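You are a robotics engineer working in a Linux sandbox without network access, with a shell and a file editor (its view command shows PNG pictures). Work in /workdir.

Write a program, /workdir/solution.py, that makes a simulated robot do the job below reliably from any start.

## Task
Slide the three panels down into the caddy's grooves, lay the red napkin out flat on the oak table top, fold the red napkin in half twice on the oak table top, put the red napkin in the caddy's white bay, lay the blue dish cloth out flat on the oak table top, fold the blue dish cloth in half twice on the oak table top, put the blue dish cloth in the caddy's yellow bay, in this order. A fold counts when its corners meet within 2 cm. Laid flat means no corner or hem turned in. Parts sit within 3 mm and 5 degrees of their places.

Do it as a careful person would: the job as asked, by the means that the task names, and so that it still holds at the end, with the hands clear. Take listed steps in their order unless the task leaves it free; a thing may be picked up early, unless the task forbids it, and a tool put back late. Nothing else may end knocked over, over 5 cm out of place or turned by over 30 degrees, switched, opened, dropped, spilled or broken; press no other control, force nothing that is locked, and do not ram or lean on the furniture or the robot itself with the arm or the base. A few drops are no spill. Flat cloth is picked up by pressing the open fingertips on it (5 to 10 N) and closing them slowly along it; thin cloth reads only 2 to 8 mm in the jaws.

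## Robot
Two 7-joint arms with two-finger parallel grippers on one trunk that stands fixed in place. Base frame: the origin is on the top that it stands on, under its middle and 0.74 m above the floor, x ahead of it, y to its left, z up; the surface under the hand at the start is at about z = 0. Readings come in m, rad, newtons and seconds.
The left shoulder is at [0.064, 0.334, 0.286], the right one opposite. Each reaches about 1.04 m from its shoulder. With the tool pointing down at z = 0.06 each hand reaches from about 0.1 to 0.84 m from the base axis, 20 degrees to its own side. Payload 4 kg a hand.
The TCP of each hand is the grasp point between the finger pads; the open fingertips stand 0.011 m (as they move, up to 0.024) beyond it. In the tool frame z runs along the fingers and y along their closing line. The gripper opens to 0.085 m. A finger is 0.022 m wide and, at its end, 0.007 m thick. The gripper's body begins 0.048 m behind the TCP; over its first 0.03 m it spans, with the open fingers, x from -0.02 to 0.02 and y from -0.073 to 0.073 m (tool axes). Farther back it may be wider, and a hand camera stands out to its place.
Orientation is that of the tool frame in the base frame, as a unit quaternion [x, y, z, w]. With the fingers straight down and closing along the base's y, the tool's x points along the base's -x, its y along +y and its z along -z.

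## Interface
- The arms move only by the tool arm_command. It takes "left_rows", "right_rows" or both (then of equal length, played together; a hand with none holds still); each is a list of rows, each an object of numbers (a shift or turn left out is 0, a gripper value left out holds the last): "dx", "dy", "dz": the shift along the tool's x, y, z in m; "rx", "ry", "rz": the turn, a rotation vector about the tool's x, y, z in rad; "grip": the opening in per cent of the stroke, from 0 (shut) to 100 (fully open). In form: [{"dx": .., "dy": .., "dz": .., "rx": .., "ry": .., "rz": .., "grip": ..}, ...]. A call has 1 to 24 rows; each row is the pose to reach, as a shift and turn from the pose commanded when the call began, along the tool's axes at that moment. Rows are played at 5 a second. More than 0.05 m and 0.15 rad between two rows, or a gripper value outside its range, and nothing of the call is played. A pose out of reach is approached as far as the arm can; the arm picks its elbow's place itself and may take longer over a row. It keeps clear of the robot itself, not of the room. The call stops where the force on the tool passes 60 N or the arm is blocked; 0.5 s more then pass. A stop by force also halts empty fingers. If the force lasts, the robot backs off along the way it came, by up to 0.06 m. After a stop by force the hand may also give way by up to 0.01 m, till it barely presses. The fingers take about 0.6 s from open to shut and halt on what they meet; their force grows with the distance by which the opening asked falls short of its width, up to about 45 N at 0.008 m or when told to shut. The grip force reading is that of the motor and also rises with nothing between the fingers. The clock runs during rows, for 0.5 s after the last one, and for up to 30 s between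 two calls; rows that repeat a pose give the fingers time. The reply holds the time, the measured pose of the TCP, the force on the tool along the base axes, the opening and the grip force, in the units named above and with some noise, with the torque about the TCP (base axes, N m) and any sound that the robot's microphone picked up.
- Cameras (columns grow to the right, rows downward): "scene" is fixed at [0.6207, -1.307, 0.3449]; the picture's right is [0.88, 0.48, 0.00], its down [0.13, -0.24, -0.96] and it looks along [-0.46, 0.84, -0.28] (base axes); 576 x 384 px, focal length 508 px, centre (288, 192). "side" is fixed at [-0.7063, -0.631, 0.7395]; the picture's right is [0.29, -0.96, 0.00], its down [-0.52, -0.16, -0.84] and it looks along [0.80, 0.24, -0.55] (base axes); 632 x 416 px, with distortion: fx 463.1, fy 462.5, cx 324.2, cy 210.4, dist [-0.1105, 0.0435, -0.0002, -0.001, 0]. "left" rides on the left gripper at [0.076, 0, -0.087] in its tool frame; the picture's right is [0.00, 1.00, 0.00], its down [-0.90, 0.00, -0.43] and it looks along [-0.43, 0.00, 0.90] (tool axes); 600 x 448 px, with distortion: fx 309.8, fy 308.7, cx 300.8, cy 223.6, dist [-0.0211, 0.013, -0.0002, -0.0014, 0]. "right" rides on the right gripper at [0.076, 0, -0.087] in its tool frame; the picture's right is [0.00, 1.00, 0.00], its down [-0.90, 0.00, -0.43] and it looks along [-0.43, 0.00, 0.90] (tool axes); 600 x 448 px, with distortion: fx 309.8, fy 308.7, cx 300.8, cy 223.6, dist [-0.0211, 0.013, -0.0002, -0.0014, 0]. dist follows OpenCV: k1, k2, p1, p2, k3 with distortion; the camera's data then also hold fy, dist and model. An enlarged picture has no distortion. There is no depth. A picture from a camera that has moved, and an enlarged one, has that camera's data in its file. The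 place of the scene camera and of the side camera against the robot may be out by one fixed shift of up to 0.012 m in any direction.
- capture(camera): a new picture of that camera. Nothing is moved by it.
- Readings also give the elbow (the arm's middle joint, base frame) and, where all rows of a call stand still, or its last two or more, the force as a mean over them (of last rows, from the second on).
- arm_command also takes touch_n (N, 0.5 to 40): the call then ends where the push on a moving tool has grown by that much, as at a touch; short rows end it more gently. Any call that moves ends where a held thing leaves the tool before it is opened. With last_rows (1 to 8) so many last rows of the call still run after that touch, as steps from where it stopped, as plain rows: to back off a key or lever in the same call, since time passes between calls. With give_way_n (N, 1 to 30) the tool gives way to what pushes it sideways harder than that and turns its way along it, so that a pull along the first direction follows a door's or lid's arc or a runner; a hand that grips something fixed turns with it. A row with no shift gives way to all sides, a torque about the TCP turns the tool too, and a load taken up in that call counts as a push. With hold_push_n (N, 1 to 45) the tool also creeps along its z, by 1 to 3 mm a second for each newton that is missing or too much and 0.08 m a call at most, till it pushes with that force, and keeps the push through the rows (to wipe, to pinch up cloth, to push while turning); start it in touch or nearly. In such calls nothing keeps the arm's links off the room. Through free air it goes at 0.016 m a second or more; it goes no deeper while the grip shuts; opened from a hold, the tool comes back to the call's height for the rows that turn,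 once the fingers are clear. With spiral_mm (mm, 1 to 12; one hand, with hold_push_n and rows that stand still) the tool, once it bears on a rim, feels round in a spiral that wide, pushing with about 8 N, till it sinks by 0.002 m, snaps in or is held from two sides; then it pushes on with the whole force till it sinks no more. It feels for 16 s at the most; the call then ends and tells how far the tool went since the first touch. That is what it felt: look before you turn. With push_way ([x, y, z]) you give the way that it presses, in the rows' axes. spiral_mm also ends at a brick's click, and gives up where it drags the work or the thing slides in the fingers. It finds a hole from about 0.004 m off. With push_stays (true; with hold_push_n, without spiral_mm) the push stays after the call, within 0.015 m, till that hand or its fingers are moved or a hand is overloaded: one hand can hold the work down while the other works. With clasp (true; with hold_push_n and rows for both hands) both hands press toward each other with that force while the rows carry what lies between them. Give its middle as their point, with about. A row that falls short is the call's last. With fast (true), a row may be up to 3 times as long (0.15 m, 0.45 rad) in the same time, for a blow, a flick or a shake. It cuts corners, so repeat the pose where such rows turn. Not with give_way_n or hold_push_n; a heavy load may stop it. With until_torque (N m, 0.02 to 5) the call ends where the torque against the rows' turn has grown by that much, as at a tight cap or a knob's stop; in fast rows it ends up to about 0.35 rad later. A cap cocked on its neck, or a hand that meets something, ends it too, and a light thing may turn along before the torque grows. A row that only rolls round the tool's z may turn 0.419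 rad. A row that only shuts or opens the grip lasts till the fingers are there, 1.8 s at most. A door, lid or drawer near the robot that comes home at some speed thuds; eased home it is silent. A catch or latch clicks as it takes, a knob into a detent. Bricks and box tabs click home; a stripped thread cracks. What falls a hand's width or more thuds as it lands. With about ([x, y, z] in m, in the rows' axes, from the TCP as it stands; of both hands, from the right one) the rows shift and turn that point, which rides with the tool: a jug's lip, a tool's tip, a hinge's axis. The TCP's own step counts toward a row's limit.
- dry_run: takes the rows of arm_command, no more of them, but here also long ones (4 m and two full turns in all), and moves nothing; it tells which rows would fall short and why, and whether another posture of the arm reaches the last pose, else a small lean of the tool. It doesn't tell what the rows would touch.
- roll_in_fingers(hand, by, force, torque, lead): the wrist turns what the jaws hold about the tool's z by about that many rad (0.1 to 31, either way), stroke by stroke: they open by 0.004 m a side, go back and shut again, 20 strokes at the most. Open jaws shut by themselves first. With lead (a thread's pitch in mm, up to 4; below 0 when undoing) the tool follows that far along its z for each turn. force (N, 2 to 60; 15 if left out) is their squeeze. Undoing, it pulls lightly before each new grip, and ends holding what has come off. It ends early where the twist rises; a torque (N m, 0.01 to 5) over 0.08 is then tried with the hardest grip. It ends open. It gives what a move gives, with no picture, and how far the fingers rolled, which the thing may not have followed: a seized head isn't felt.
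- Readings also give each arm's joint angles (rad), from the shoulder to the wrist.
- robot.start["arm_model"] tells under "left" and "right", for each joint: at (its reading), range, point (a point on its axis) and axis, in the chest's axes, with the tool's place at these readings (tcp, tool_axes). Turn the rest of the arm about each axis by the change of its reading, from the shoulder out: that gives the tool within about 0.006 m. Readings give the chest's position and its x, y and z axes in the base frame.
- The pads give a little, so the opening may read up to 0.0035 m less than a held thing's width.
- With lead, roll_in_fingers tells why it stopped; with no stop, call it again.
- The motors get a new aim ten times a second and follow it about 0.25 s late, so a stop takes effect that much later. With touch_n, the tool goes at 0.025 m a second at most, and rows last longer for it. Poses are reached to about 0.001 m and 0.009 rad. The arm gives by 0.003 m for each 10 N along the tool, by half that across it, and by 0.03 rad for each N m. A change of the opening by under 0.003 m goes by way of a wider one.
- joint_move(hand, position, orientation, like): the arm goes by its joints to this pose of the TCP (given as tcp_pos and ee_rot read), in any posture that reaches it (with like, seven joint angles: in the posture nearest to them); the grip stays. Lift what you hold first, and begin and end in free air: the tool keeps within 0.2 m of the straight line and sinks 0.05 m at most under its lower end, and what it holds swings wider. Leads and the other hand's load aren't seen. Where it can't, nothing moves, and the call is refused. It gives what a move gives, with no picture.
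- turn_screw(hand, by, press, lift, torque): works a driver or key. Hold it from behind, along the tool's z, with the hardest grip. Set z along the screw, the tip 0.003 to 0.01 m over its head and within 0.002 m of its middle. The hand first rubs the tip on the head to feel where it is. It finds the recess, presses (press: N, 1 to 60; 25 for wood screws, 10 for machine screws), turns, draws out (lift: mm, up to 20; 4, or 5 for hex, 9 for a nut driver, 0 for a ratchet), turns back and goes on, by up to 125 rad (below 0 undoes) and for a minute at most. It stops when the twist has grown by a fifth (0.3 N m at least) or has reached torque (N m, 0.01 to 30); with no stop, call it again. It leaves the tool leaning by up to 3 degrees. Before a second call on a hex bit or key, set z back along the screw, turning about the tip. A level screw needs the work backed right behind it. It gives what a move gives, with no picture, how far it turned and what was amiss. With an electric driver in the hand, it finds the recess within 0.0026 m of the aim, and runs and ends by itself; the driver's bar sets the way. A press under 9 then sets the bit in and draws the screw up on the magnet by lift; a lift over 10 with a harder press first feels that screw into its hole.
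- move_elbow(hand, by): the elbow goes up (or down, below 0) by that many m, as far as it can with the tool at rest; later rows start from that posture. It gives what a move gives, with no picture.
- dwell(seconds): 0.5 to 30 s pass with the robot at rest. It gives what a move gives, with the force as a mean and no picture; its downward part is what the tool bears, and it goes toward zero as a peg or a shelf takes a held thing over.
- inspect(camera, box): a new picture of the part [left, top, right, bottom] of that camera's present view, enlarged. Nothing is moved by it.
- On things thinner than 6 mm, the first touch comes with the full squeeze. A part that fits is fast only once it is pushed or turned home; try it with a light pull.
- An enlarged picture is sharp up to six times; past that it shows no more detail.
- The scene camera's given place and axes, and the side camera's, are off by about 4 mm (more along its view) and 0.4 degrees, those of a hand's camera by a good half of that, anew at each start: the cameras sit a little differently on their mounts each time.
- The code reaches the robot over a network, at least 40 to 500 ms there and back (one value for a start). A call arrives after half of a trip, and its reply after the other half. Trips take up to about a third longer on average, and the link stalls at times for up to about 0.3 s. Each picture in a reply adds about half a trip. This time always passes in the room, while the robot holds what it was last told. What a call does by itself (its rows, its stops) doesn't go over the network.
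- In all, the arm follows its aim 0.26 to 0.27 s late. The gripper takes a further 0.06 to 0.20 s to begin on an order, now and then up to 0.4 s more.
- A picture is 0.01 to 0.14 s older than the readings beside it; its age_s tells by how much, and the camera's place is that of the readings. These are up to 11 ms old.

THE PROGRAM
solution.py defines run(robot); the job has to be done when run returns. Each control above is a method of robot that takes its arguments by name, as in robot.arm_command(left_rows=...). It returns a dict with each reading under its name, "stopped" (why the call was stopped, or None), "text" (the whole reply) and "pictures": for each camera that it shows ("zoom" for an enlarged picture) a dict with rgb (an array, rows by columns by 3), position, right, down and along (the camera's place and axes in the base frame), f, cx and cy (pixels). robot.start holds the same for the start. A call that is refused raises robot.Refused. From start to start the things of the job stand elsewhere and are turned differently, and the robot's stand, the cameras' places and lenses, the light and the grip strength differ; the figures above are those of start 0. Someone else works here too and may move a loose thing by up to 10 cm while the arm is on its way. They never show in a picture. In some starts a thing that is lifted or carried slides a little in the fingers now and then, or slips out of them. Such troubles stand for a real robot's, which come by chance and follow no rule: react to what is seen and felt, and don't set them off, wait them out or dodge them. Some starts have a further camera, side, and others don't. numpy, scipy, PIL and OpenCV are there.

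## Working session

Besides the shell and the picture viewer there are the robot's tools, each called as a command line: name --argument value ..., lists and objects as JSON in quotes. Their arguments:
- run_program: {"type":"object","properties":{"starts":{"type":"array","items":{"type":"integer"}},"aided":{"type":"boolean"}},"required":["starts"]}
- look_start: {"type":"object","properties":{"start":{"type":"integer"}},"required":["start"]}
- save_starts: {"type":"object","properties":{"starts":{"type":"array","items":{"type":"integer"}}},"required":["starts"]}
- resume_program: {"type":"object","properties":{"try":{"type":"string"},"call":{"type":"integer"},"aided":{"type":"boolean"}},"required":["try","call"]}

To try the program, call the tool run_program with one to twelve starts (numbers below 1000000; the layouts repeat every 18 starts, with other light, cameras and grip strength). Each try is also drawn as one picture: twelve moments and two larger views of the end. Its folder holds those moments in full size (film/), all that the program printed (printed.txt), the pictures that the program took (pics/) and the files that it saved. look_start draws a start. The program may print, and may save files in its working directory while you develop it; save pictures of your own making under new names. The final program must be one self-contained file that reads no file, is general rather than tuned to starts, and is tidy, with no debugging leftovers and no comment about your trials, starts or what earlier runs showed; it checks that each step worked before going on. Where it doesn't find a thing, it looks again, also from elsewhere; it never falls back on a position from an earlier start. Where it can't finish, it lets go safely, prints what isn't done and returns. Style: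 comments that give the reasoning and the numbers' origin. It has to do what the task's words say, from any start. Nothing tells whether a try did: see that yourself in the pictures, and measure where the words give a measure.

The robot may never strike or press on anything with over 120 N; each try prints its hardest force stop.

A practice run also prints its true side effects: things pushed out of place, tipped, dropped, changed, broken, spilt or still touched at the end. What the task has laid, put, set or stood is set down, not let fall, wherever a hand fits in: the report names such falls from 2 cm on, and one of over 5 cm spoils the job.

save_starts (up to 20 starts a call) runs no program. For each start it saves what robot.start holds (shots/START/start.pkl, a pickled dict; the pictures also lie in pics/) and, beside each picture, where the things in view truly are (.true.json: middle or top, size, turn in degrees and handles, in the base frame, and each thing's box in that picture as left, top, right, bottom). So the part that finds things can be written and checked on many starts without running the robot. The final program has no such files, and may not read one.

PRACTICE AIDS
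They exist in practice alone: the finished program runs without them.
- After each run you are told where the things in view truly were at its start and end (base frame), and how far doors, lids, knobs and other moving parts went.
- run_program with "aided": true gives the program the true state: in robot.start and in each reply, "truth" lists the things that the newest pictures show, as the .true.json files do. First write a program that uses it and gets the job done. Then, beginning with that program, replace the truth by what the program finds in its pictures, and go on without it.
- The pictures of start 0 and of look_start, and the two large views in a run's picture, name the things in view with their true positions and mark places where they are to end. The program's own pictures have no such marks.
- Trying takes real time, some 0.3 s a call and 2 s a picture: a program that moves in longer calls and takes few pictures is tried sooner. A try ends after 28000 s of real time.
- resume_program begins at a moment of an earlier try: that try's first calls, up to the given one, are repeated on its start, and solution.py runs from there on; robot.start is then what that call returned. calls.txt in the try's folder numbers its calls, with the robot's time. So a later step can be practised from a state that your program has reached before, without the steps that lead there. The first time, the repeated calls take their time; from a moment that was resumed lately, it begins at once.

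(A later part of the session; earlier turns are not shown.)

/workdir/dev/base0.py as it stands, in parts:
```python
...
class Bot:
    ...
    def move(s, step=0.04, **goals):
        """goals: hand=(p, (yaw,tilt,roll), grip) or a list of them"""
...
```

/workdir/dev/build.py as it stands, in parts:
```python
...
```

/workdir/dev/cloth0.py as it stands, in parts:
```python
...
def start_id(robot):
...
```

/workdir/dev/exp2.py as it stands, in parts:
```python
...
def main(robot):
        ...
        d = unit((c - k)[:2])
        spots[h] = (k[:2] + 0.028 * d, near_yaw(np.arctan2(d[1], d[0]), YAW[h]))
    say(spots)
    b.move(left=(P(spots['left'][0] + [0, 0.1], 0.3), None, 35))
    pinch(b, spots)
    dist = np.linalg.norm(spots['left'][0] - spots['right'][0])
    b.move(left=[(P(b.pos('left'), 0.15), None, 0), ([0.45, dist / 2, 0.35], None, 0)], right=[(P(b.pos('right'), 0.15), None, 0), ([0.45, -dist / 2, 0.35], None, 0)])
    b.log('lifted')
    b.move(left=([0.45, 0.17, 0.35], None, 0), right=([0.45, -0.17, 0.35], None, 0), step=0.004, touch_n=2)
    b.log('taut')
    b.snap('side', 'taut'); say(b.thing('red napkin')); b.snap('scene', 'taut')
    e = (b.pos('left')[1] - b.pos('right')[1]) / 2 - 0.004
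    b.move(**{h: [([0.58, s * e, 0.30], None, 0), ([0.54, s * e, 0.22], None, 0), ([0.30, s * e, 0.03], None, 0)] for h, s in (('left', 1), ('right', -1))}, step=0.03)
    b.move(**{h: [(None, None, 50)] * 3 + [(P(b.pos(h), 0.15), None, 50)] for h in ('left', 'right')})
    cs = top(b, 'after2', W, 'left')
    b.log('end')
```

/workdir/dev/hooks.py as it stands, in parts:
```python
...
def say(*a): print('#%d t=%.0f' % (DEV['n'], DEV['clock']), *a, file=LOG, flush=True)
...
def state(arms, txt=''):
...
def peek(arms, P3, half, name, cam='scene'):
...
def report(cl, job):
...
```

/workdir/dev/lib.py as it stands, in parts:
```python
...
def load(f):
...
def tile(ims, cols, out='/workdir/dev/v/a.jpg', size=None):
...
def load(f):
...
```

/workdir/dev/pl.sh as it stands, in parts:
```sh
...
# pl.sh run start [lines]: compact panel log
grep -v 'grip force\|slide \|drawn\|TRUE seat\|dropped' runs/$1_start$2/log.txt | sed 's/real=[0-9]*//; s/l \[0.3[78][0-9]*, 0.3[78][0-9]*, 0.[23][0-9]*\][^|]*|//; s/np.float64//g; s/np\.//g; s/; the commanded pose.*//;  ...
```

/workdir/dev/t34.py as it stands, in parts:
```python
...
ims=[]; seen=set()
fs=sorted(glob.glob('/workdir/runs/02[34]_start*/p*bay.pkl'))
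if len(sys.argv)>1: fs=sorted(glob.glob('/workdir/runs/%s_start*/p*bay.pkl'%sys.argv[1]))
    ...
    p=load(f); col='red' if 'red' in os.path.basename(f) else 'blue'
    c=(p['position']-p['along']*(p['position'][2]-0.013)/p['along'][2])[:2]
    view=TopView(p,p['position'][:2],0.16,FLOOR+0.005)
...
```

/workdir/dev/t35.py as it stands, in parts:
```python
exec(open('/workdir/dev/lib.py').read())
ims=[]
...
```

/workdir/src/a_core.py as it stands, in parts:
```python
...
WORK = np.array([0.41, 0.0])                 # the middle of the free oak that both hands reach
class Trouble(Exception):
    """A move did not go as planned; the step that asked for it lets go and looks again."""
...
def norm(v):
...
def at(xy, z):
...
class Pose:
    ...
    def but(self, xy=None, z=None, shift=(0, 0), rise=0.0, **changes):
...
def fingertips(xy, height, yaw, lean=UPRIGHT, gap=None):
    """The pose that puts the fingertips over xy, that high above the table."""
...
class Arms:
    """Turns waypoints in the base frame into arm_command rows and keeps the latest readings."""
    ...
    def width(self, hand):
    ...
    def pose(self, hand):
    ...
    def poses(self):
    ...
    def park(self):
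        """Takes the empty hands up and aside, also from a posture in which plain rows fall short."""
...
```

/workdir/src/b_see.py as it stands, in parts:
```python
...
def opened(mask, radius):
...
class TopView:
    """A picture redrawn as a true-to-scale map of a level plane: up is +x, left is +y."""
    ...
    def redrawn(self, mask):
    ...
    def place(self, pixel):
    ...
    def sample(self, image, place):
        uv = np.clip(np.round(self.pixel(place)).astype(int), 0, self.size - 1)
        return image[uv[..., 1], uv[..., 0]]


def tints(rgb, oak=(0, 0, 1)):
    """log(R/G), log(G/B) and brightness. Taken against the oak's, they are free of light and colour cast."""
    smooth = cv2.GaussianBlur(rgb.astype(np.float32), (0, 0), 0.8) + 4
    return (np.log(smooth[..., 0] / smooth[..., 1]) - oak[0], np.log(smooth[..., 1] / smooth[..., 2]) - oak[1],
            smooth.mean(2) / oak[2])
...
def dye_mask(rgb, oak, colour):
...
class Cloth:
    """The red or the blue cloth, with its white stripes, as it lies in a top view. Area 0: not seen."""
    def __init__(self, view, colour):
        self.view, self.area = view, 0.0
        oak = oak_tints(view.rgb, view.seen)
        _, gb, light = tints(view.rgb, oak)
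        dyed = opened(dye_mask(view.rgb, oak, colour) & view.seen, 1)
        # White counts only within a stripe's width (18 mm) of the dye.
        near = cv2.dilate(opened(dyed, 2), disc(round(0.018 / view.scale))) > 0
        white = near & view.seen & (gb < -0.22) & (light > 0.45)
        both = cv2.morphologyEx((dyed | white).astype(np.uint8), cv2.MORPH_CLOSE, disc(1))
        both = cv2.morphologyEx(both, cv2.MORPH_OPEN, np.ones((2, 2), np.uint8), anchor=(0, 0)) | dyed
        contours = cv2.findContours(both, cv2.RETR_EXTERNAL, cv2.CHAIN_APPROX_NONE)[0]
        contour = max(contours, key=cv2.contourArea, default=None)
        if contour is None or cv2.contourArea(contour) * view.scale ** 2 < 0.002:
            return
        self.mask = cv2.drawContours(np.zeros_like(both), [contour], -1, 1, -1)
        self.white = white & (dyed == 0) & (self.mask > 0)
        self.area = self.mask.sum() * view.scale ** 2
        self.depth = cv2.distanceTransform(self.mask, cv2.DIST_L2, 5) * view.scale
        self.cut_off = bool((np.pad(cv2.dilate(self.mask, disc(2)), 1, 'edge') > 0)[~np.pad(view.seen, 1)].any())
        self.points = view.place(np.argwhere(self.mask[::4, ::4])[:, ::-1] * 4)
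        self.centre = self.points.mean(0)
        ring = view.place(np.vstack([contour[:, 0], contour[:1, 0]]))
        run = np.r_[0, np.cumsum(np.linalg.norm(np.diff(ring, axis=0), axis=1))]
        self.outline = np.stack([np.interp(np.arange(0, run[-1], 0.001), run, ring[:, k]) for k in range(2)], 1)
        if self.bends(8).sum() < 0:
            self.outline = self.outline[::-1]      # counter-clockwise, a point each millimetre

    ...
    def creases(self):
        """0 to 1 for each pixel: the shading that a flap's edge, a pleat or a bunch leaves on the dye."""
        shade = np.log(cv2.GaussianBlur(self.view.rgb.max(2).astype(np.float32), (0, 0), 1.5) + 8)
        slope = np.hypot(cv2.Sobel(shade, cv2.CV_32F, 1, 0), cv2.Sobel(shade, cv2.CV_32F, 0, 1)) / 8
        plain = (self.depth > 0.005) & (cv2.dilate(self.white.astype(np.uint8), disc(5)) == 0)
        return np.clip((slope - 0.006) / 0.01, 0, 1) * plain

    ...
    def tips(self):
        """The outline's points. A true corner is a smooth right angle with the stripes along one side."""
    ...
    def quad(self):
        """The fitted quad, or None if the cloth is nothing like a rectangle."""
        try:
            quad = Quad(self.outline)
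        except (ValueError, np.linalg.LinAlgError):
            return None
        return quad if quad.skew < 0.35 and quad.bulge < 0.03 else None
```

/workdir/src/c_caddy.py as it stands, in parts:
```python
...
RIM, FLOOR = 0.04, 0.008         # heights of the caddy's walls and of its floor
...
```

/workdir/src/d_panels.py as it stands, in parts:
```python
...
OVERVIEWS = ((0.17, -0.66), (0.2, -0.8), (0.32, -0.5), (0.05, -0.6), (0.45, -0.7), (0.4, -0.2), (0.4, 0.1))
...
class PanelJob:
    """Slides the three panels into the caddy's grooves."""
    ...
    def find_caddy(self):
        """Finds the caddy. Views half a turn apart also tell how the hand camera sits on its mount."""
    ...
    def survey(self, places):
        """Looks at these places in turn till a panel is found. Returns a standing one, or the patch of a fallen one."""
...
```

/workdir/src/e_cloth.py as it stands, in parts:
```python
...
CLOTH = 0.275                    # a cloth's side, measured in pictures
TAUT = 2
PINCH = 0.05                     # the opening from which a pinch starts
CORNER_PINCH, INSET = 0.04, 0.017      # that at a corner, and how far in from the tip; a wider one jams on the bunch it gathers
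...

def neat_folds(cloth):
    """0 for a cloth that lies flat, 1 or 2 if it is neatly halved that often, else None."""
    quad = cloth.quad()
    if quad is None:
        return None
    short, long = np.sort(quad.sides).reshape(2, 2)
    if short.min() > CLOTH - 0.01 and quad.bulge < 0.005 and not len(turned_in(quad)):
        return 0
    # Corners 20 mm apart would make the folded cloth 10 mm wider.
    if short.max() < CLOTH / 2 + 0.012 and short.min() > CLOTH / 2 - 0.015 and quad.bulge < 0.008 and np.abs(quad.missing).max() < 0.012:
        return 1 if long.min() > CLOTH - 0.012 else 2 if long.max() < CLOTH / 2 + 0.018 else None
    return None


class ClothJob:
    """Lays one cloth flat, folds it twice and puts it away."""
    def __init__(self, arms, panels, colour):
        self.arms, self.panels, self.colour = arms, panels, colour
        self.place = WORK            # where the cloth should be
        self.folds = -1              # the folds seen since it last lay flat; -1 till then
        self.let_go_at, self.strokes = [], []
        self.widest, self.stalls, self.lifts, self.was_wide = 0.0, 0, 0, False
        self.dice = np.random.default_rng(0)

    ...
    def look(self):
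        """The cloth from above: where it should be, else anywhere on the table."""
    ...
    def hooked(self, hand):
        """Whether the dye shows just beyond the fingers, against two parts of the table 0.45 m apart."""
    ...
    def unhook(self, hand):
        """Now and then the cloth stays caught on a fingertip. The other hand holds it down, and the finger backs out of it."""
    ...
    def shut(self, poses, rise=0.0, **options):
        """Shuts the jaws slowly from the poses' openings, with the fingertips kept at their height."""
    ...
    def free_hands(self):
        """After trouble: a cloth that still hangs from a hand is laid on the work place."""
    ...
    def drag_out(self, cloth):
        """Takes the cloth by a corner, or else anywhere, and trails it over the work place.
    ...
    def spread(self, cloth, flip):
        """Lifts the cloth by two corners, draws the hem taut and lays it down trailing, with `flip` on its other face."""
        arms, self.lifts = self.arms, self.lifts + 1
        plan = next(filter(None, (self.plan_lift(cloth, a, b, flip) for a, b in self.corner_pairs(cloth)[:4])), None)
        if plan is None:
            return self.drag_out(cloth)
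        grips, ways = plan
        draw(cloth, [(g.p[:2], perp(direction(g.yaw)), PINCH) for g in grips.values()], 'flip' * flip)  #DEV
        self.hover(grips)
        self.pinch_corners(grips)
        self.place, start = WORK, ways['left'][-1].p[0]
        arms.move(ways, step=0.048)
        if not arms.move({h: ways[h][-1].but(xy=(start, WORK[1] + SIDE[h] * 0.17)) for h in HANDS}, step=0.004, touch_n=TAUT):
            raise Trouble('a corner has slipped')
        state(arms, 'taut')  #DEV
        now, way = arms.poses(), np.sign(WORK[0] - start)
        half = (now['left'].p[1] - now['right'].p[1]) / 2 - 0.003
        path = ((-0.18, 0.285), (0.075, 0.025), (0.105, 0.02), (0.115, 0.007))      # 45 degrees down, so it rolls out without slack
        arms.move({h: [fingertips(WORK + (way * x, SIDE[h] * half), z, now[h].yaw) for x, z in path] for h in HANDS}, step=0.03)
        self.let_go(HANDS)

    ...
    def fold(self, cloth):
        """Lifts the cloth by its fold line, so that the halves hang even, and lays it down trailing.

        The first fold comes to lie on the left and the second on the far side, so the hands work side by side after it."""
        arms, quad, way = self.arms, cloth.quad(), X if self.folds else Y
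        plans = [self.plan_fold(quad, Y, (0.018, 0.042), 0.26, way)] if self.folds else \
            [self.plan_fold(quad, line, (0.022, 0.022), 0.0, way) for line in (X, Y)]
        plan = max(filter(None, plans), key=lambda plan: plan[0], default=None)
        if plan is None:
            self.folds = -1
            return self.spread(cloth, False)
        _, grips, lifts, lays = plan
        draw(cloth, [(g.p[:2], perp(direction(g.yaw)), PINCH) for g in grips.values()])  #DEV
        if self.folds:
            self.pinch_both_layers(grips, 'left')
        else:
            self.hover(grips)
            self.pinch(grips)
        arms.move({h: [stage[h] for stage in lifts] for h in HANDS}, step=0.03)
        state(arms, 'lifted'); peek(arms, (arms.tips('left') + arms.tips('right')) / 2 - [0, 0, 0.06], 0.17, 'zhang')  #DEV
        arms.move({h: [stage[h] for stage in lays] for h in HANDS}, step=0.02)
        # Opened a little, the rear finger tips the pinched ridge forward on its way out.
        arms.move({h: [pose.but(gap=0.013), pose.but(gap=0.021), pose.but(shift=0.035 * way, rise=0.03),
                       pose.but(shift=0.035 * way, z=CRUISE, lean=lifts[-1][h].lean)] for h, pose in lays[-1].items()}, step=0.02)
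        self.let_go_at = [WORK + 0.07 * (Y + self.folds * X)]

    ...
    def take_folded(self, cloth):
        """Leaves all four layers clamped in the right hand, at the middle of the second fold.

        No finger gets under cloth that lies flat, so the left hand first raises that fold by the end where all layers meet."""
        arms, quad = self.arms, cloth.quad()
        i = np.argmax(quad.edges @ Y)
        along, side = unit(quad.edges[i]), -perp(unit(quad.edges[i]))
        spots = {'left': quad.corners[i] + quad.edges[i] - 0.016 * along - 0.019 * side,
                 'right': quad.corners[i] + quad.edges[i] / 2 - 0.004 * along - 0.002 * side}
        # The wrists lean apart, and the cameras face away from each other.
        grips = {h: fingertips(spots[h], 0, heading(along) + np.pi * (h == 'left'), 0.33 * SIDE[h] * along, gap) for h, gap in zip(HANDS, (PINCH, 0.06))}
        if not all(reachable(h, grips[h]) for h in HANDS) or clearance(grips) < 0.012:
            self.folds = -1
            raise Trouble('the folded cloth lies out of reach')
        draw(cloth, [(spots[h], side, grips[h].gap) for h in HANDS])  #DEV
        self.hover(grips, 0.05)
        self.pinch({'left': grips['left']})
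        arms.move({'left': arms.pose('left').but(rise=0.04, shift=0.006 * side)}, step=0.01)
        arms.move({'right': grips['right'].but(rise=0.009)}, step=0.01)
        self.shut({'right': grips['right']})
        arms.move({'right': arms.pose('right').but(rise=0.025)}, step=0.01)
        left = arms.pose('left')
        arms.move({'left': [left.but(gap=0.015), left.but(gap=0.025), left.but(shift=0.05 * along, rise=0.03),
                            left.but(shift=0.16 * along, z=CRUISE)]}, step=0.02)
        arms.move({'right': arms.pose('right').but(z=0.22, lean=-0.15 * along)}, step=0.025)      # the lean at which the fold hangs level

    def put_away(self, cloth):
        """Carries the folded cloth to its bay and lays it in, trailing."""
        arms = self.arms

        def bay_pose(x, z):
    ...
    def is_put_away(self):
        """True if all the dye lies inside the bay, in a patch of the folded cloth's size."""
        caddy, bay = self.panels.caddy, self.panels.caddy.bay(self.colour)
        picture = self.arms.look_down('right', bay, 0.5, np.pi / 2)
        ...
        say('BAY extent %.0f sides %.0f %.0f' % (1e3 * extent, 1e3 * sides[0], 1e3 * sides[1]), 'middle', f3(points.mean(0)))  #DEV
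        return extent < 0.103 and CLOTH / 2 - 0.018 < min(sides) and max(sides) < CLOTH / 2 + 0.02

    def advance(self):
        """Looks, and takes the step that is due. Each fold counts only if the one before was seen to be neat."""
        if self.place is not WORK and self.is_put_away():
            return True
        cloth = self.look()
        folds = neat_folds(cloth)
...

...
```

View /workdir/dev/v/a.jpg

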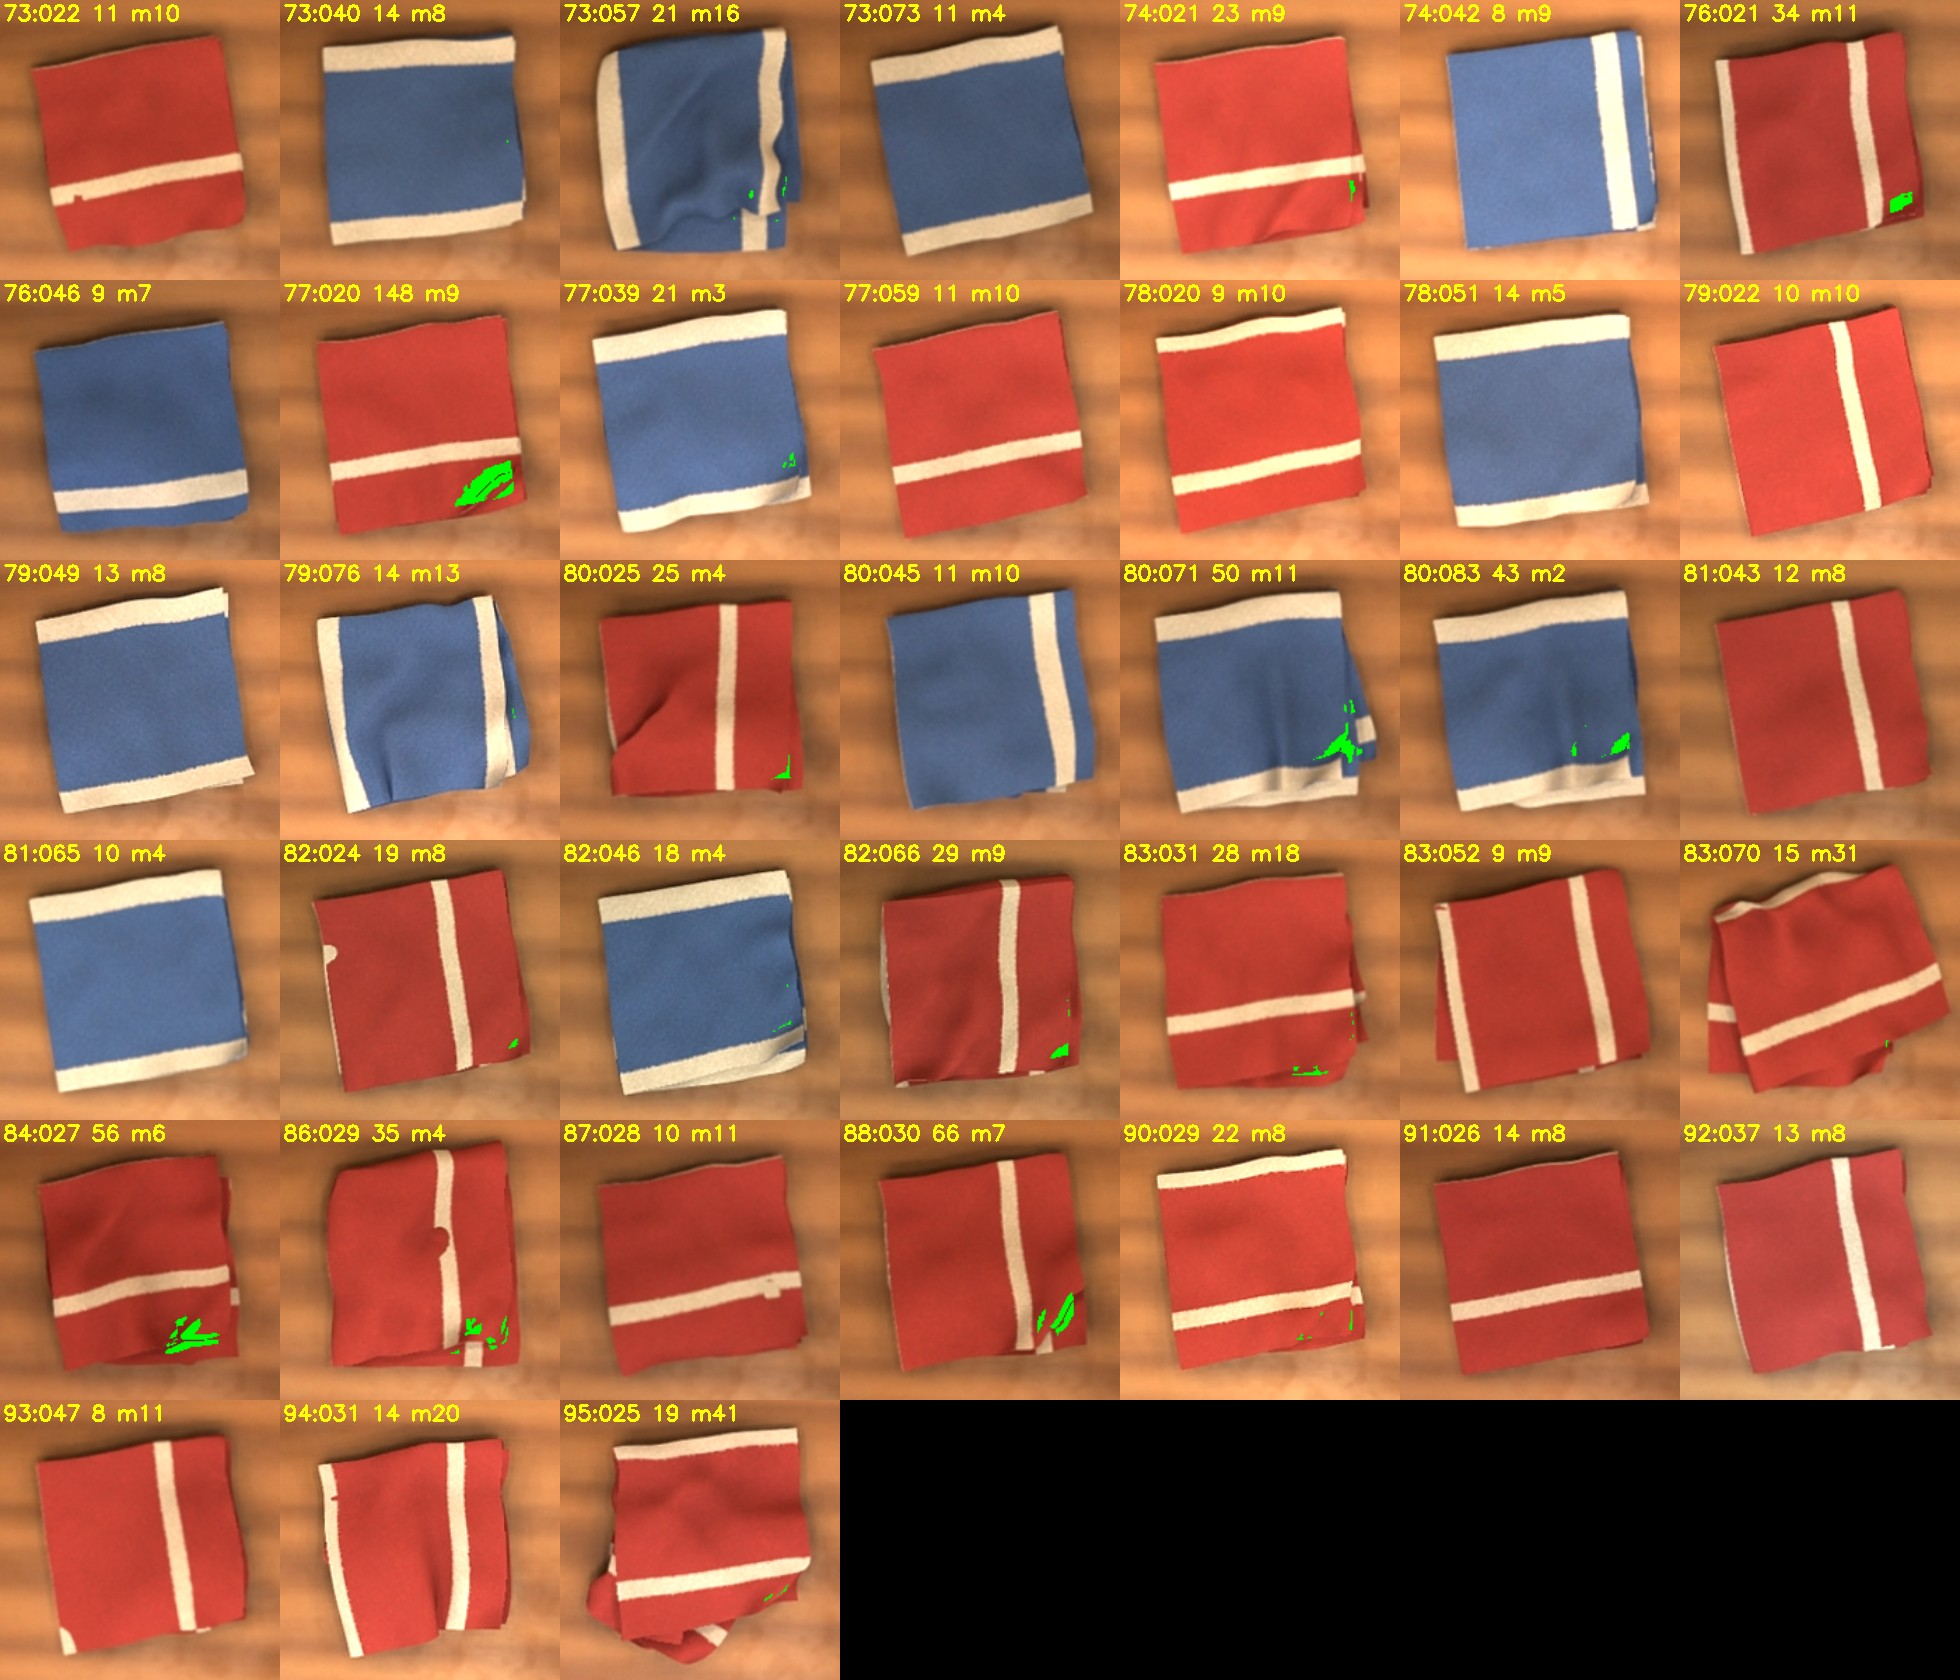

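```bash
cd /workdir; cat > dev/t36.py <<'EOF'
exec(open('/workdir/dev/lib.py').read())
ims=[]
for key in sys.argv[1:]:
    s,k=key.split(':')
    f=glob.glob('/workdir/runs/*_start%s/p%s_*.pkl'%(s,k))[-1]
    p=load(f); col='red' if 'red' in os.path.basename(f) else 'blue'
    if 'bay' in f:
        view=TopView(p,p['position'][:2],0.16,FLOOR+0.005); d=np.array([1,1]) if '023_' in f else np.array([-1,1]); z=FLOOR+0.005
    else:
        view=TopView(p,WORK,0.15); d=np.array([-1,-1]); z=0.002
    dye=opened(view.redrawn(dye_mask(p['rgb'],p['oak'],col)),2)
    pts=view.place(np.argwhere(dye)[:,::-1])
    box=cv2.boxPoints(cv2.minAreaRect((pts*1000).astype(np.float32)))/1000; corner=box[np.argmax(box@d)]
    v=TopView(p,corner-0.022*d,0.04,z,0.0002)
    im=v.rgb.astype(np.float32); g=im.max(2); m=np.median(g[dye_mask(v.rgb,p['oak'],col)])
    im=np.clip((im/m)**1.6*170,0,255).astype(np.uint8)[:,:,::-1].copy()
    cv2.line(im,(10,385),(110,385),(0,255,255),2); cv2.putText(im,key,(3,20),0,0.7,(0,255,255),2); ims.append(im)
tile(ims,4)
EOF
python3 dev/t36.py 74:021 76:021 77:020 80:025 80:083 82:024 82:066 90:029 88:030 90:033 88:034 82:046
```

```text
(no output)
```

View /workdir/dev/v/a.jpg

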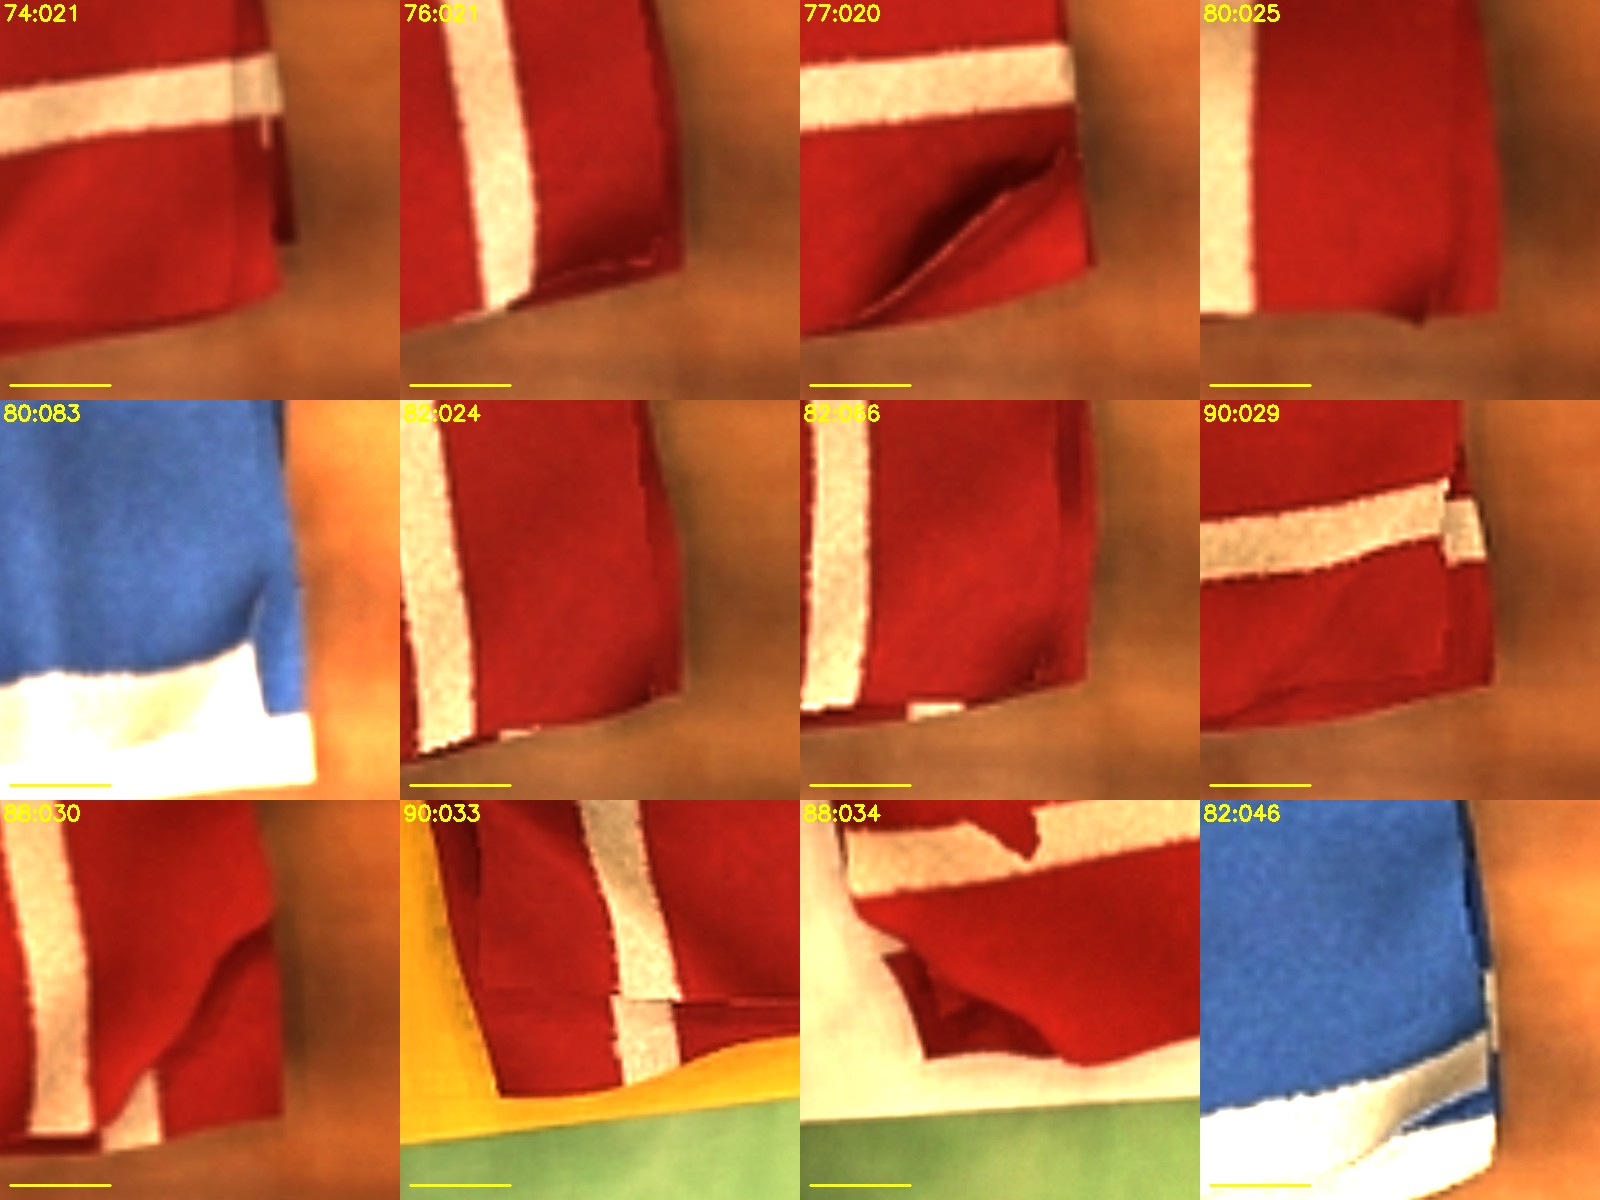

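```bash
cd /workdir; grep -h 'fold1 folds' runs/02[234]_start*/log.txt | sed 's/.*RESULT [0-9]*_//' | awk '{n=0; m=0; for(i=6;i<=9;i++){ if($i<200 && $i>m) m=$i}; print $1, $3, m}' | sort | uniq -c | paste - - - - 
cp src/e_cloth.py dev/e_cloth_024.py
python3 - <<'EOF'
import re
p='/workdir/src/e_cloth.py'; s=open(p).read()
s=s.replace("TAUT = 2\n","").replace("touch_n=TAUT","touch_n=2")
s=s.replace('''def neat_folds(cloth):''','''def rumpled(view, dye, outward):
    """Whether a twice folded cloth is in disorder at its open corner, which points `outward`.

    The outline shows only the layer that reaches farthest. One that stops short, curls up or is tucked
    in casts a shadow inside it: there the light changes by over 3 % a millimetre, on smooth cloth by 1 to 2 %."""
    pixels = np.argwhere(dye)[:, ::-1].astype(np.int32)
    corner = max(view.place(cv2.boxPoints(cv2.minAreaRect(pixels))), key=lambda p: p @ outward)
    hull = cv2.fillConvexPoly(np.zeros_like(dye), cv2.convexHull(pixels), 1)
    inside = (cv2.distanceTransform(hull, cv2.DIST_L2, 5) > 9) & (cv2.distanceTransform(dye, cv2.DIST_L2, 5) > 4)
    shaded = view.place(np.argwhere(inside & (view.shading(1.0) > 0.03))[:, ::-1])
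    return (np.linalg.norm(shaded - corner, axis=1) < 0.055).sum() > 25


def neat_folds(cloth):''')
old=s[s.index("    if short.max() < CLOTH / 2 + 0.012"):s.index("    return None\n\n\nclass ClothJob")]
new='''    if short.max() < CLOTH / 2 + 0.01 and short.min() > CLOTH / 2 - 0.015 and quad.bulge < 0.008 and np.abs(quad.missing).max() < 0.012:
        if long.min() > CLOTH - 0.012:
            return 1
        if long.max() < CLOTH / 2 + 0.01 and not rumpled(cloth.view, cloth.dye, -X - Y):
            return 2
'''
s=s.replace(old,new)
s=s.replace('''        self.shut({'right': grips['right']})
        arms.move({'right': arms.pose('right').but(rise=0.025)}, step=0.01)
''','''        self.shut({'right': grips['right']})
        for _ in range(2):      # four layers read 2.7 to 8 mm; jaws that stay farther apart have jammed on a buckle, which a higher tent draws out
            if arms.width('right') > 0.0085:
                now = arms.poses()
                arms.move({'right': [fingertips(arms.tips('right'), arms.tips('right')[2], now['right'].yaw, now['right'].lean, gap)
                                     for gap in (0.018, 0.028, 0.028, 0.028)],
                           'left': [now['left'].but(rise=rise) for rise in (0, 0, 0.004, 0.008)]})
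                self.shut({'right': grips['right'].but(gap=0.028)})
        arms.move({'right': arms.pose('right').but(rise=0.025)}, step=0.01)
''')
s=s.replace('''# the lean at which the fold hangs level
''','''# the lean at which the fold hangs level
        state(arms, 'taken')  #DEV
        if not 0.0022 < arms.width('right') < 0.0085:
            self.folds = -1
            raise Trouble('the inner layers are not held')
''')
old=s[s.index("        return extent < 0.103"):s.index("\n    def advance")]
new='''        stripes = 0.018 if self.colour == 'red' else 0.036      # white stripes may lie along one of its edges, or the dish cloth's along two
        return (extent < 0.103 and CLOTH / 2 - stripes < min(sides) and max(sides) < CLOTH / 2 + 0.018
                and (self.accepted or not rumpled(view, dye, Y - X)))
'''
s=s.replace(old,new)
s=s.replace('''        if self.place is not WORK and self.is_put_away():
            return True
''','''        self.accepted = self.place is not WORK and self.is_put_away()
        if self.accepted:
            return True
''')
s=s.replace('''        self.let_go_at, self.strokes = [], []
''','''        self.accepted = False        # whether it was seen to lie neatly in its bay
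        self.let_go_at, self.strokes = [], []
''')
open(p,'w').write(s)
p='/workdir/src/b_see.py'; s=open(p).read()
s=s.replace('''        return image[uv[..., 1], uv[..., 0]]
''','''        return image[uv[..., 1], uv[..., 0]]

    def shading(self, blur):
        """By what share the brightness changes from one pixel to the next."""
        shade = np.log(cv2.GaussianBlur(self.rgb.max(2).astype(np.float32), (0, 0), blur) + 8)
        return np.hypot(cv2.Sobel(shade, cv2.CV_32F, 1, 0), cv2.Sobel(shade, cv2.CV_32F, 0, 1)) / 8
''')
s=s.replace('''        shade = np.log(cv2.GaussianBlur(self.view.rgb.max(2).astype(np.float32), (0, 0), 1.5) + 8)
        slope = np.hypot(cv2.Sobel(shade, cv2.CV_32F, 1, 0), cv2.Sobel(shade, cv2.CV_32F, 0, 1)) / 8
''','')
s=s.replace("np.clip((slope - 0.006) / 0.01, 0, 1) * plain","np.clip((self.view.shading(1.5) - 0.006) / 0.01, 0, 1) * plain")
s=s.replace('''        self.white = white & (dyed == 0) & (self.mask > 0)
''','''        self.dye, self.white = opened(dyed, 2) & self.mask, white & (dyed == 0) & (self.mask > 0)
''')
open(p,'w').write(s)
EOF
cat > dev/t37.py <<'EOF'
exec(open('/workdir/dev/lib.py').read())
out=[]
for f in sorted(glob.glob('/workdir/runs/%s_start*/p*fold[12].pkl'%sys.argv[1])):
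    p=load(f); col='red' if 'red' in os.path.basename(f) else 'blue'
    cl=Cloth(TopView(p,WORK,0.27),col)
    if not cl.area: continue
    out.append('%s:%s/%s=%s%s'%(f[23:26].strip('/'),os.path.basename(f)[1:4],f[-5],neat_folds(cl),'R' if f[-5]=='2' and rumpled(cl.view,cl.dye,-X-Y) else ''))
print(' '.join(o for o in out if '/1=' in o)); print(' '.join(o for o in out if '/2=' in o))
EOF
python3 dev/t37.py '02[34]'
```

```text
      1 bluefold1 1 137	      2 bluefold1 1 139	      2 bluefold1 1 141	      6 bluefold1 1 142
      1 bluefold1 1 143	      2 bluefold1 1 144	      1 redfold1 1 136	      1 redfold1 1 137
     13 redfold1 1 138	      7 redfold1 1 139	      4 redfold1 1 140	
73:018/1=1 73:036/1=1 73:053/1=1 73:069/1=1 74:017/1=1 74:038/1=1 76:017/1=1 76:042/1=1 77:016/1=1 77:035/1=1 77:055/1=1 78:016/1=1 78:047/1=1 79:018/1=1 79:045/1=1 79:072/1=1 80:021/1=1 80:041/1=1 80:067/1=1 80:079/1=1 81:039/1=1 81:061/1=1 82:020/1=1 82:042/1=1 82:062/1=1 83:027/1=1 83:048/1=1 83:066/1=1 84:023/1=1 85:037/1=1 86:025/1=1 86:041/1=1 87:024/1=1 88:026/1=1 90:025/1=1 91:022/1=1 92:033/1=1 93:043/1=1 94:027/1=1 95:021/1=1
73:022/2=2 73:040/2=2 73:057/2=None 73:073/2=2 74:021/2=2 74:042/2=2 76:021/2=NoneR 76:046/2=2 77:020/2=NoneR 77:039/2=2 77:059/2=2 78:020/2=2 78:051/2=2 79:022/2=2 79:049/2=2 79:076/2=None 80:025/2=2 80:045/2=2 80:071/2=NoneR 80:083/2=NoneR 81:043/2=2 81:065/2=2 82:024/2=2 82:046/2=2 82:066/2=2 83:031/2=None 83:052/2=None 83:070/2=None 84:027/2=NoneR 86:029/2=NoneR 87:028/2=2 88:030/2=NoneR 90:029/2=2 91:026/2=2 92:037/2=2 93:047/2=2 94:031/2=2 95:025/2=None
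```

```bash
cd /workdir; for d in runs/02[34]_start*; do grep -B12 'fold2 folds' $d/log.txt | grep 'pinched\|lifted\|fold2' | sed 's/^#[0-9]* t=[0-9]* //; s/real=[0-9]* //; s/l \[[^]]*\] //; s/r \[[^]]*\] //; s/ j[-0-9.]*//g' | awk -v d=${d:14} '/RESULT/{print d, $2, $4, "|", p; p=""; next} /pinched/{split($0,a," "); p=p" P "substr($2,5)"/"substr($7,5)} /lifted/{p=p" L "substr($2,5)"/"substr($7,5)" Fy "$4$9}'; done
```

```text
73 022_redfold2 2 |  P 022/018 L 022/018 Fy -0.4,0.0, P 026/602 P 026/039 L 026/038 Fy -2.4,2.2,
73 040_bluefold2 2 |  P 025/019 P 026/026 P 025/028 L 025/028 Fy 0.2,0.0, P 031/602 P 031/033 L 031/033 Fy -7.7,8.0,
73 057_bluefold2 -1 |  P 022/026 P 027/024 P 025/023 L 025/023 Fy -0.2,0.2, P 020/599 P 020/033 L 020/033 Fy -4.1,4.7,
73 073_bluefold2 2 |  P 040/016 P 023/026 L 023/026 Fy 0.5,-0.5, P 033/599 P 033/062 L 033/040 Fy -5.8,4.7,
74 021_redfold2 2 |  P 021/022 L 021/022 Fy -0.1,0.0, P 040/605 P 036/026 L 036/026 Fy -2.0,2.7,
74 042_bluefold2 2 |  P 028/018 P 022/023 L 022/023 Fy -0.1,-0.6, P 033/603 P 033/067 L 033/067 Fy -3.0,3.0,
76 021_redfold2 2 |  P 016/035 P 019/022 L 019/022 Fy 0.3,-0.2, P 045/601 P 045/032 L 045/032 Fy -1.2,1.6,
76 046_bluefold2 2 |  P 033/021 P 021/024 L 021/024 Fy 0.1,0.7, P 034/599 P 034/054 L 034/036 Fy -5.7,6.0,
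77 020_redfold2 2 |  P 018/019 P 023/044 P 023/024 P 020/047 L 020/018 Fy 0.3,0.4, P 051/602 P 048/034 L 048/034 Fy 0.1,-0.1,
77 039_bluefold2 2 |  P 047/072 P 021/022 P 033/024 L 028/024 Fy -0.6,-1.0, P 049/605 P 049/047 L 049/047 Fy -5.8,4.5,
77 059_redfold2 2 |  P 023/023 P 027/017 P 044/021 L 018/021 Fy -0.2,0.1, P 028/604 P 028/035 L 028/035 Fy -3.2,2.5,
78 020_redfold2 2 |  P 022/014 P 016/015 P 020/018 L 020/018 Fy -0.5,-0.2, P 043/606 P 037/027 L 037/027 Fy -2.4,2.6,
78 051_bluefold2 2 |  P 020/032 P 022/088 P 022/017 P 024/025 L 024/025 Fy 0.7,0.2, P 044/599 P 044/034 L 044/034 Fy -2.9,2.8,
79 022_redfold2 2 |  P 016/038 P 019/019 L 019/019 Fy -0.2,-0.3, P 037/603 P 037/030 L 037/030 Fy -2.4,2.2,
79 049_bluefold2 2 |  P 029/025 P 056/060 P 022/025 P 029/023 L 029/023 Fy 0.2,-0.3, P 066/602 P 050/036 L 035/038 Fy -3.2,2.7,
79 076_bluefold2 2 |  P 047/021 P 023/021 P 044/056 L 025/025 Fy -0.3,-0.1, P 041/598 P 034/041 L 034/041 Fy -3.7,2.7,
80 025_redfold2 2 |  P 034/014 P 020/019 L 020/019 Fy -0.4,-0.7, P 038/600 P 033/030 L 033/030 Fy -3.3,2.2,
80 045_bluefold2 2 |  P 014/040 P 017/018 P 024/021 L 024/021 Fy -0.8,-0.3, P 039/602 P 033/035 L 033/035 Fy -2.9,3.3,
80 071_bluefold2 -1 |  P 020/028 P 027/023 L 027/023 Fy 0.7,-0.6, P 034/601 P 034/036 L 034/036 Fy -4.6,4.6,
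80 083_bluefold2 2 |  P 015/023 P 027/022 L 027/022 Fy 0.0,-0.5, P 034/603 P 034/031 L 034/031 Fy -4.2,4.0,
81 043_redfold2 2 |  P 061/044 P 049/028 P 051/023 L 020/023 Fy 0.5,-0.4, P 058/599 P 029/040 L 034/035 Fy -4.5,5.4,
81 065_bluefold2 2 |  P 041/048 P 025/026 P 070/024 L 025/024 Fy 0.1,-1.0, P 068/605 P 040/048 L 040/048 Fy -5.9,6.3,
82 024_redfold2 2 |  P 018/017 P 021/022 L 021/022 Fy -0.1,0.1, P 058/599 P 027/033 L 027/033 Fy -0.4,1.1,
82 046_bluefold2 2 |  P 062/029 P 032/029 P 024/023 L 024/023 Fy 0.2,-0.2, P 058/603 P 032/042 L 032/042 Fy -4.7,5.6,
82 066_redfold2 2 |  P 031/016 P 020/016 P 020/020 L 020/020 Fy -0.1,0.5, P 024/605 P 024/029 L 024/029 Fy -5.5,4.6,
83 031_redfold2 -1 |  P 018/017 P 018/019 L 018/019 Fy 0.5,-0.3, P 040/601 P 041/049 L 041/027 Fy -2.0,2.3,
83 052_redfold2 -1 |  P 026/030 P 020/021 L 020/021 Fy -0.1,0.1, P 045/603 P 025/055 L 025/031 Fy -2.5,2.0,
83 070_redfold2 -1 |  P 033/016 P 019/020 L 019/020 Fy -0.5,0.6, P 054/606 P 015/053 L 015/027 Fy -0.6,0.1,
84 027_redfold2 2 |  P 021/019 L 021/019 Fy -1.2,0.5, P 025/607 P 025/024 L 025/024 Fy -3.7,2.9,
86 029_redfold2 -1 |  P 019/021 L 019/021 Fy 0.0,1.2, P 015/599 P 015/024 L 015/024 Fy -1.2,1.6,
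87 028_redfold2 2 |  P 016/034 P 037/022 L 022/022 Fy -0.4,0.7, P 029/604 P 029/031 L 029/031 Fy 0.5,-0.1,
88 030_redfold2 2 |  P 038/037 P 021/022 L 021/022 Fy 0.2,-0.3, P 030/607 P 022/027 L 028/027 Fy -4.5,3.1,
90 029_redfold2 2 |  P 027/024 P 019/018 L 019/018 Fy -0.7,0.9, P 042/601 P 029/027 L 029/027 Fy -2.8,1.8,
91 026_redfold2 2 |  P 023/024 P 019/019 L 019/019 Fy 1.2,0.2, P 040/601 P 028/065 L 028/030 Fy -1.2,0.8,
92 037_redfold2 2 |  P 043/035 P 016/021 P 021/020 L 021/020 Fy -0.7,0.1, P 032/605 P 028/028 L 028/028 Fy -2.4,2.4,
93 047_redfold2 2 |  P 026/026 P 030/020 L 020/020 Fy -0.4,-0.5, P 049/604 P 047/054 L 047/027 Fy -2.4,3.8,
94 031_redfold2 2 |  P 020/020 L 020/020 Fy 0.1,0.7, P 025/599 P 025/029 L 025/029 Fy -2.1,2.0,
95 025_redfold2 -1 |  P 029/023 P 034/019 L 020/019 Fy 0.9,-0.2, P 021/596 P 021/063 L 021/018 Fy -2.2,2.4,
```

```bash
cd /workdir; L=""; for k in 73:057 79:076 80:071 83:031 83:052 83:070 84:027 86:029 95:025 73:073 77:059 78:020; do s=${k%:*}; n=$((10#${k#*:})); d=$(ls -d runs/02[34]_start$s); f1=$(ls $d/x$(printf %03d $((n-4)))_*); z=$(ls $d/x$(printf %03d $((n-1)))_*); f2=$(ls $d/x$(printf %03d $n)_*); L="$L $f1 $z $f2"; done; echo $L | tr ' ' '\n' | head -4; python3 dev/sheet.py dev/v/a.jpg 6 330 $L
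```

```text
runs/023_start73/x053_bluefold1.jpg
runs/023_start73/x056_look.jpg
runs/023_start73/x057_bluefold2.jpg
runs/023_start79/x072_bluefold1.jpg
```

```bash
cd /workdir; ls runs/023_start73 | grep 'x05[2-8]'; python3 - <<'EOF'
import glob, cv2, numpy as np
ims=[]
for k in '73:057 79:076 80:071 83:031 83:052 83:070 84:027 86:029 95:025 73:073 77:059 78:020'.split():
    s,n=k.split(':'); n=int(n); d=glob.glob('/workdir/runs/02[34]_start'+s)[0]
    fs=sorted(glob.glob(d+'/x*.jpg')); i=[j for j,f in enumerate(fs) if '/x%03d_'%n in f][0]
    f1=[f for f in fs[:i] if 'fold1' in f][-1]; z=[f for f in fs[:i] if 'zhang' in f][-1]
    a=cv2.imread(f1)[110:430,110:430]; b=cv2.imread(z); h,w=b.shape[:2]; b=cv2.resize(b[:, (w-h)//2:(w+h)//2],(320,320)); c=cv2.resize(cv2.imread(fs[i])[160:380,160:380],(320,320))
    im=np.hstack([a,b,c]); cv2.putText(im,k,(3,20),0,0.7,(0,255,255),2); ims.append(im)
cv2.imwrite('/workdir/dev/v/a.jpg',np.vstack([np.hstack(ims[i:i+2]) for i in range(0,12,2)]),[1,88])
EOF
```

```text
x052_zhang.jpg
x053_bluefold1.jpg
x054_zlow.jpg
x055_zhang.jpg
x056_look.jpg
x057_bluefold2.jpg
x058_zlow.jpg
```

View /workdir/dev/v/a.jpg

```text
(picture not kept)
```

```bash
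cd /workdir; sed -i 's/self.plan_fold(quad, Y, (0.018, 0.042), 0.26, way)/self.plan_fold(quad, Y, (0.015, 0.042), 0.26, way)/' src/e_cloth.py
cat > dev/exp20.py <<'EOF'
_row = Arms.row
def row(self, hand, pose):
    r = _row(self, hand, pose)
    if DEV.get('fake') == hand: r['grip'] = 0.0
    return r
Arms.row = row
_let_go, _trail = ClothJob.let_go, ClothJob.trail
def let_go(self, hands, gap=0.03):
    if DEV.get('fake'): peek(self.arms, at(WORK, 0.03), 0.15, 'zend'); DEV['fake'] = None
    _let_go(self, hands, gap)
ClothJob.let_go = let_go
def trail(self, hand):
    DEV['fake'] = hand
    say('HOOKED?', hand, self.hooked(hand))
    self.unhook(hand)
ClothJob.trail = trail
def run(robot):
    arms = Arms(robot); panels = PanelJob(arms)
    if DEV.get('mock'): panels.run()
    else: panels.find_caddy(); panels.survey([np.array(xy) for xy in OVERVIEWS[1:2]])
    say('PANELS DONE')
    job = ClothJob(arms, panels, 'red' if start_id(robot) % 2 else 'blue')
    for k in range(2):
        try:
            cloth = job.look(); report(cloth, job); job.drag_out(cloth)
        except Trouble as trouble:
            say('TROUBLE', trouble); state(arms); DEV['fake'] = None; job.free_hands()
    report(job.look(), job)
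    arms.park()
EOF
python3 dev/build.py dev/exp20.py; P=$(ls runs/021_start60/p0*.pkl | grep -v 'look\|zhover'); W=0.003 PRE="$(cat dev/pre.txt)\nCaddy.edge_points = lambda *a: (0,0,0,1)" timeout 500 python3 dev/mock.py 6 $P | tail -5; grep -c TROUBLE /tmp/mock/log.txt; tail -20 /tmp/mock/log.txt | cut -c1-200
```

```text
1866 lines
0
Traceback (most recent call last):
  File "/workdir/dev/mock.py", line 44, in <module>
    exec(os.environ.get('PRE', ''), m.__dict__)
    ~~~~^^^^^^^^^^^^^^^^^^^^^^^^^^^^^^^^^^^^^^^
  File "<string>", line 3
    PanelJob.look_at_caddy = lambda s: None\nCaddy.edge_points = lambda *a: (0,0,0,1)
                                            ^
SyntaxError: unexpected character after line continuation character
```

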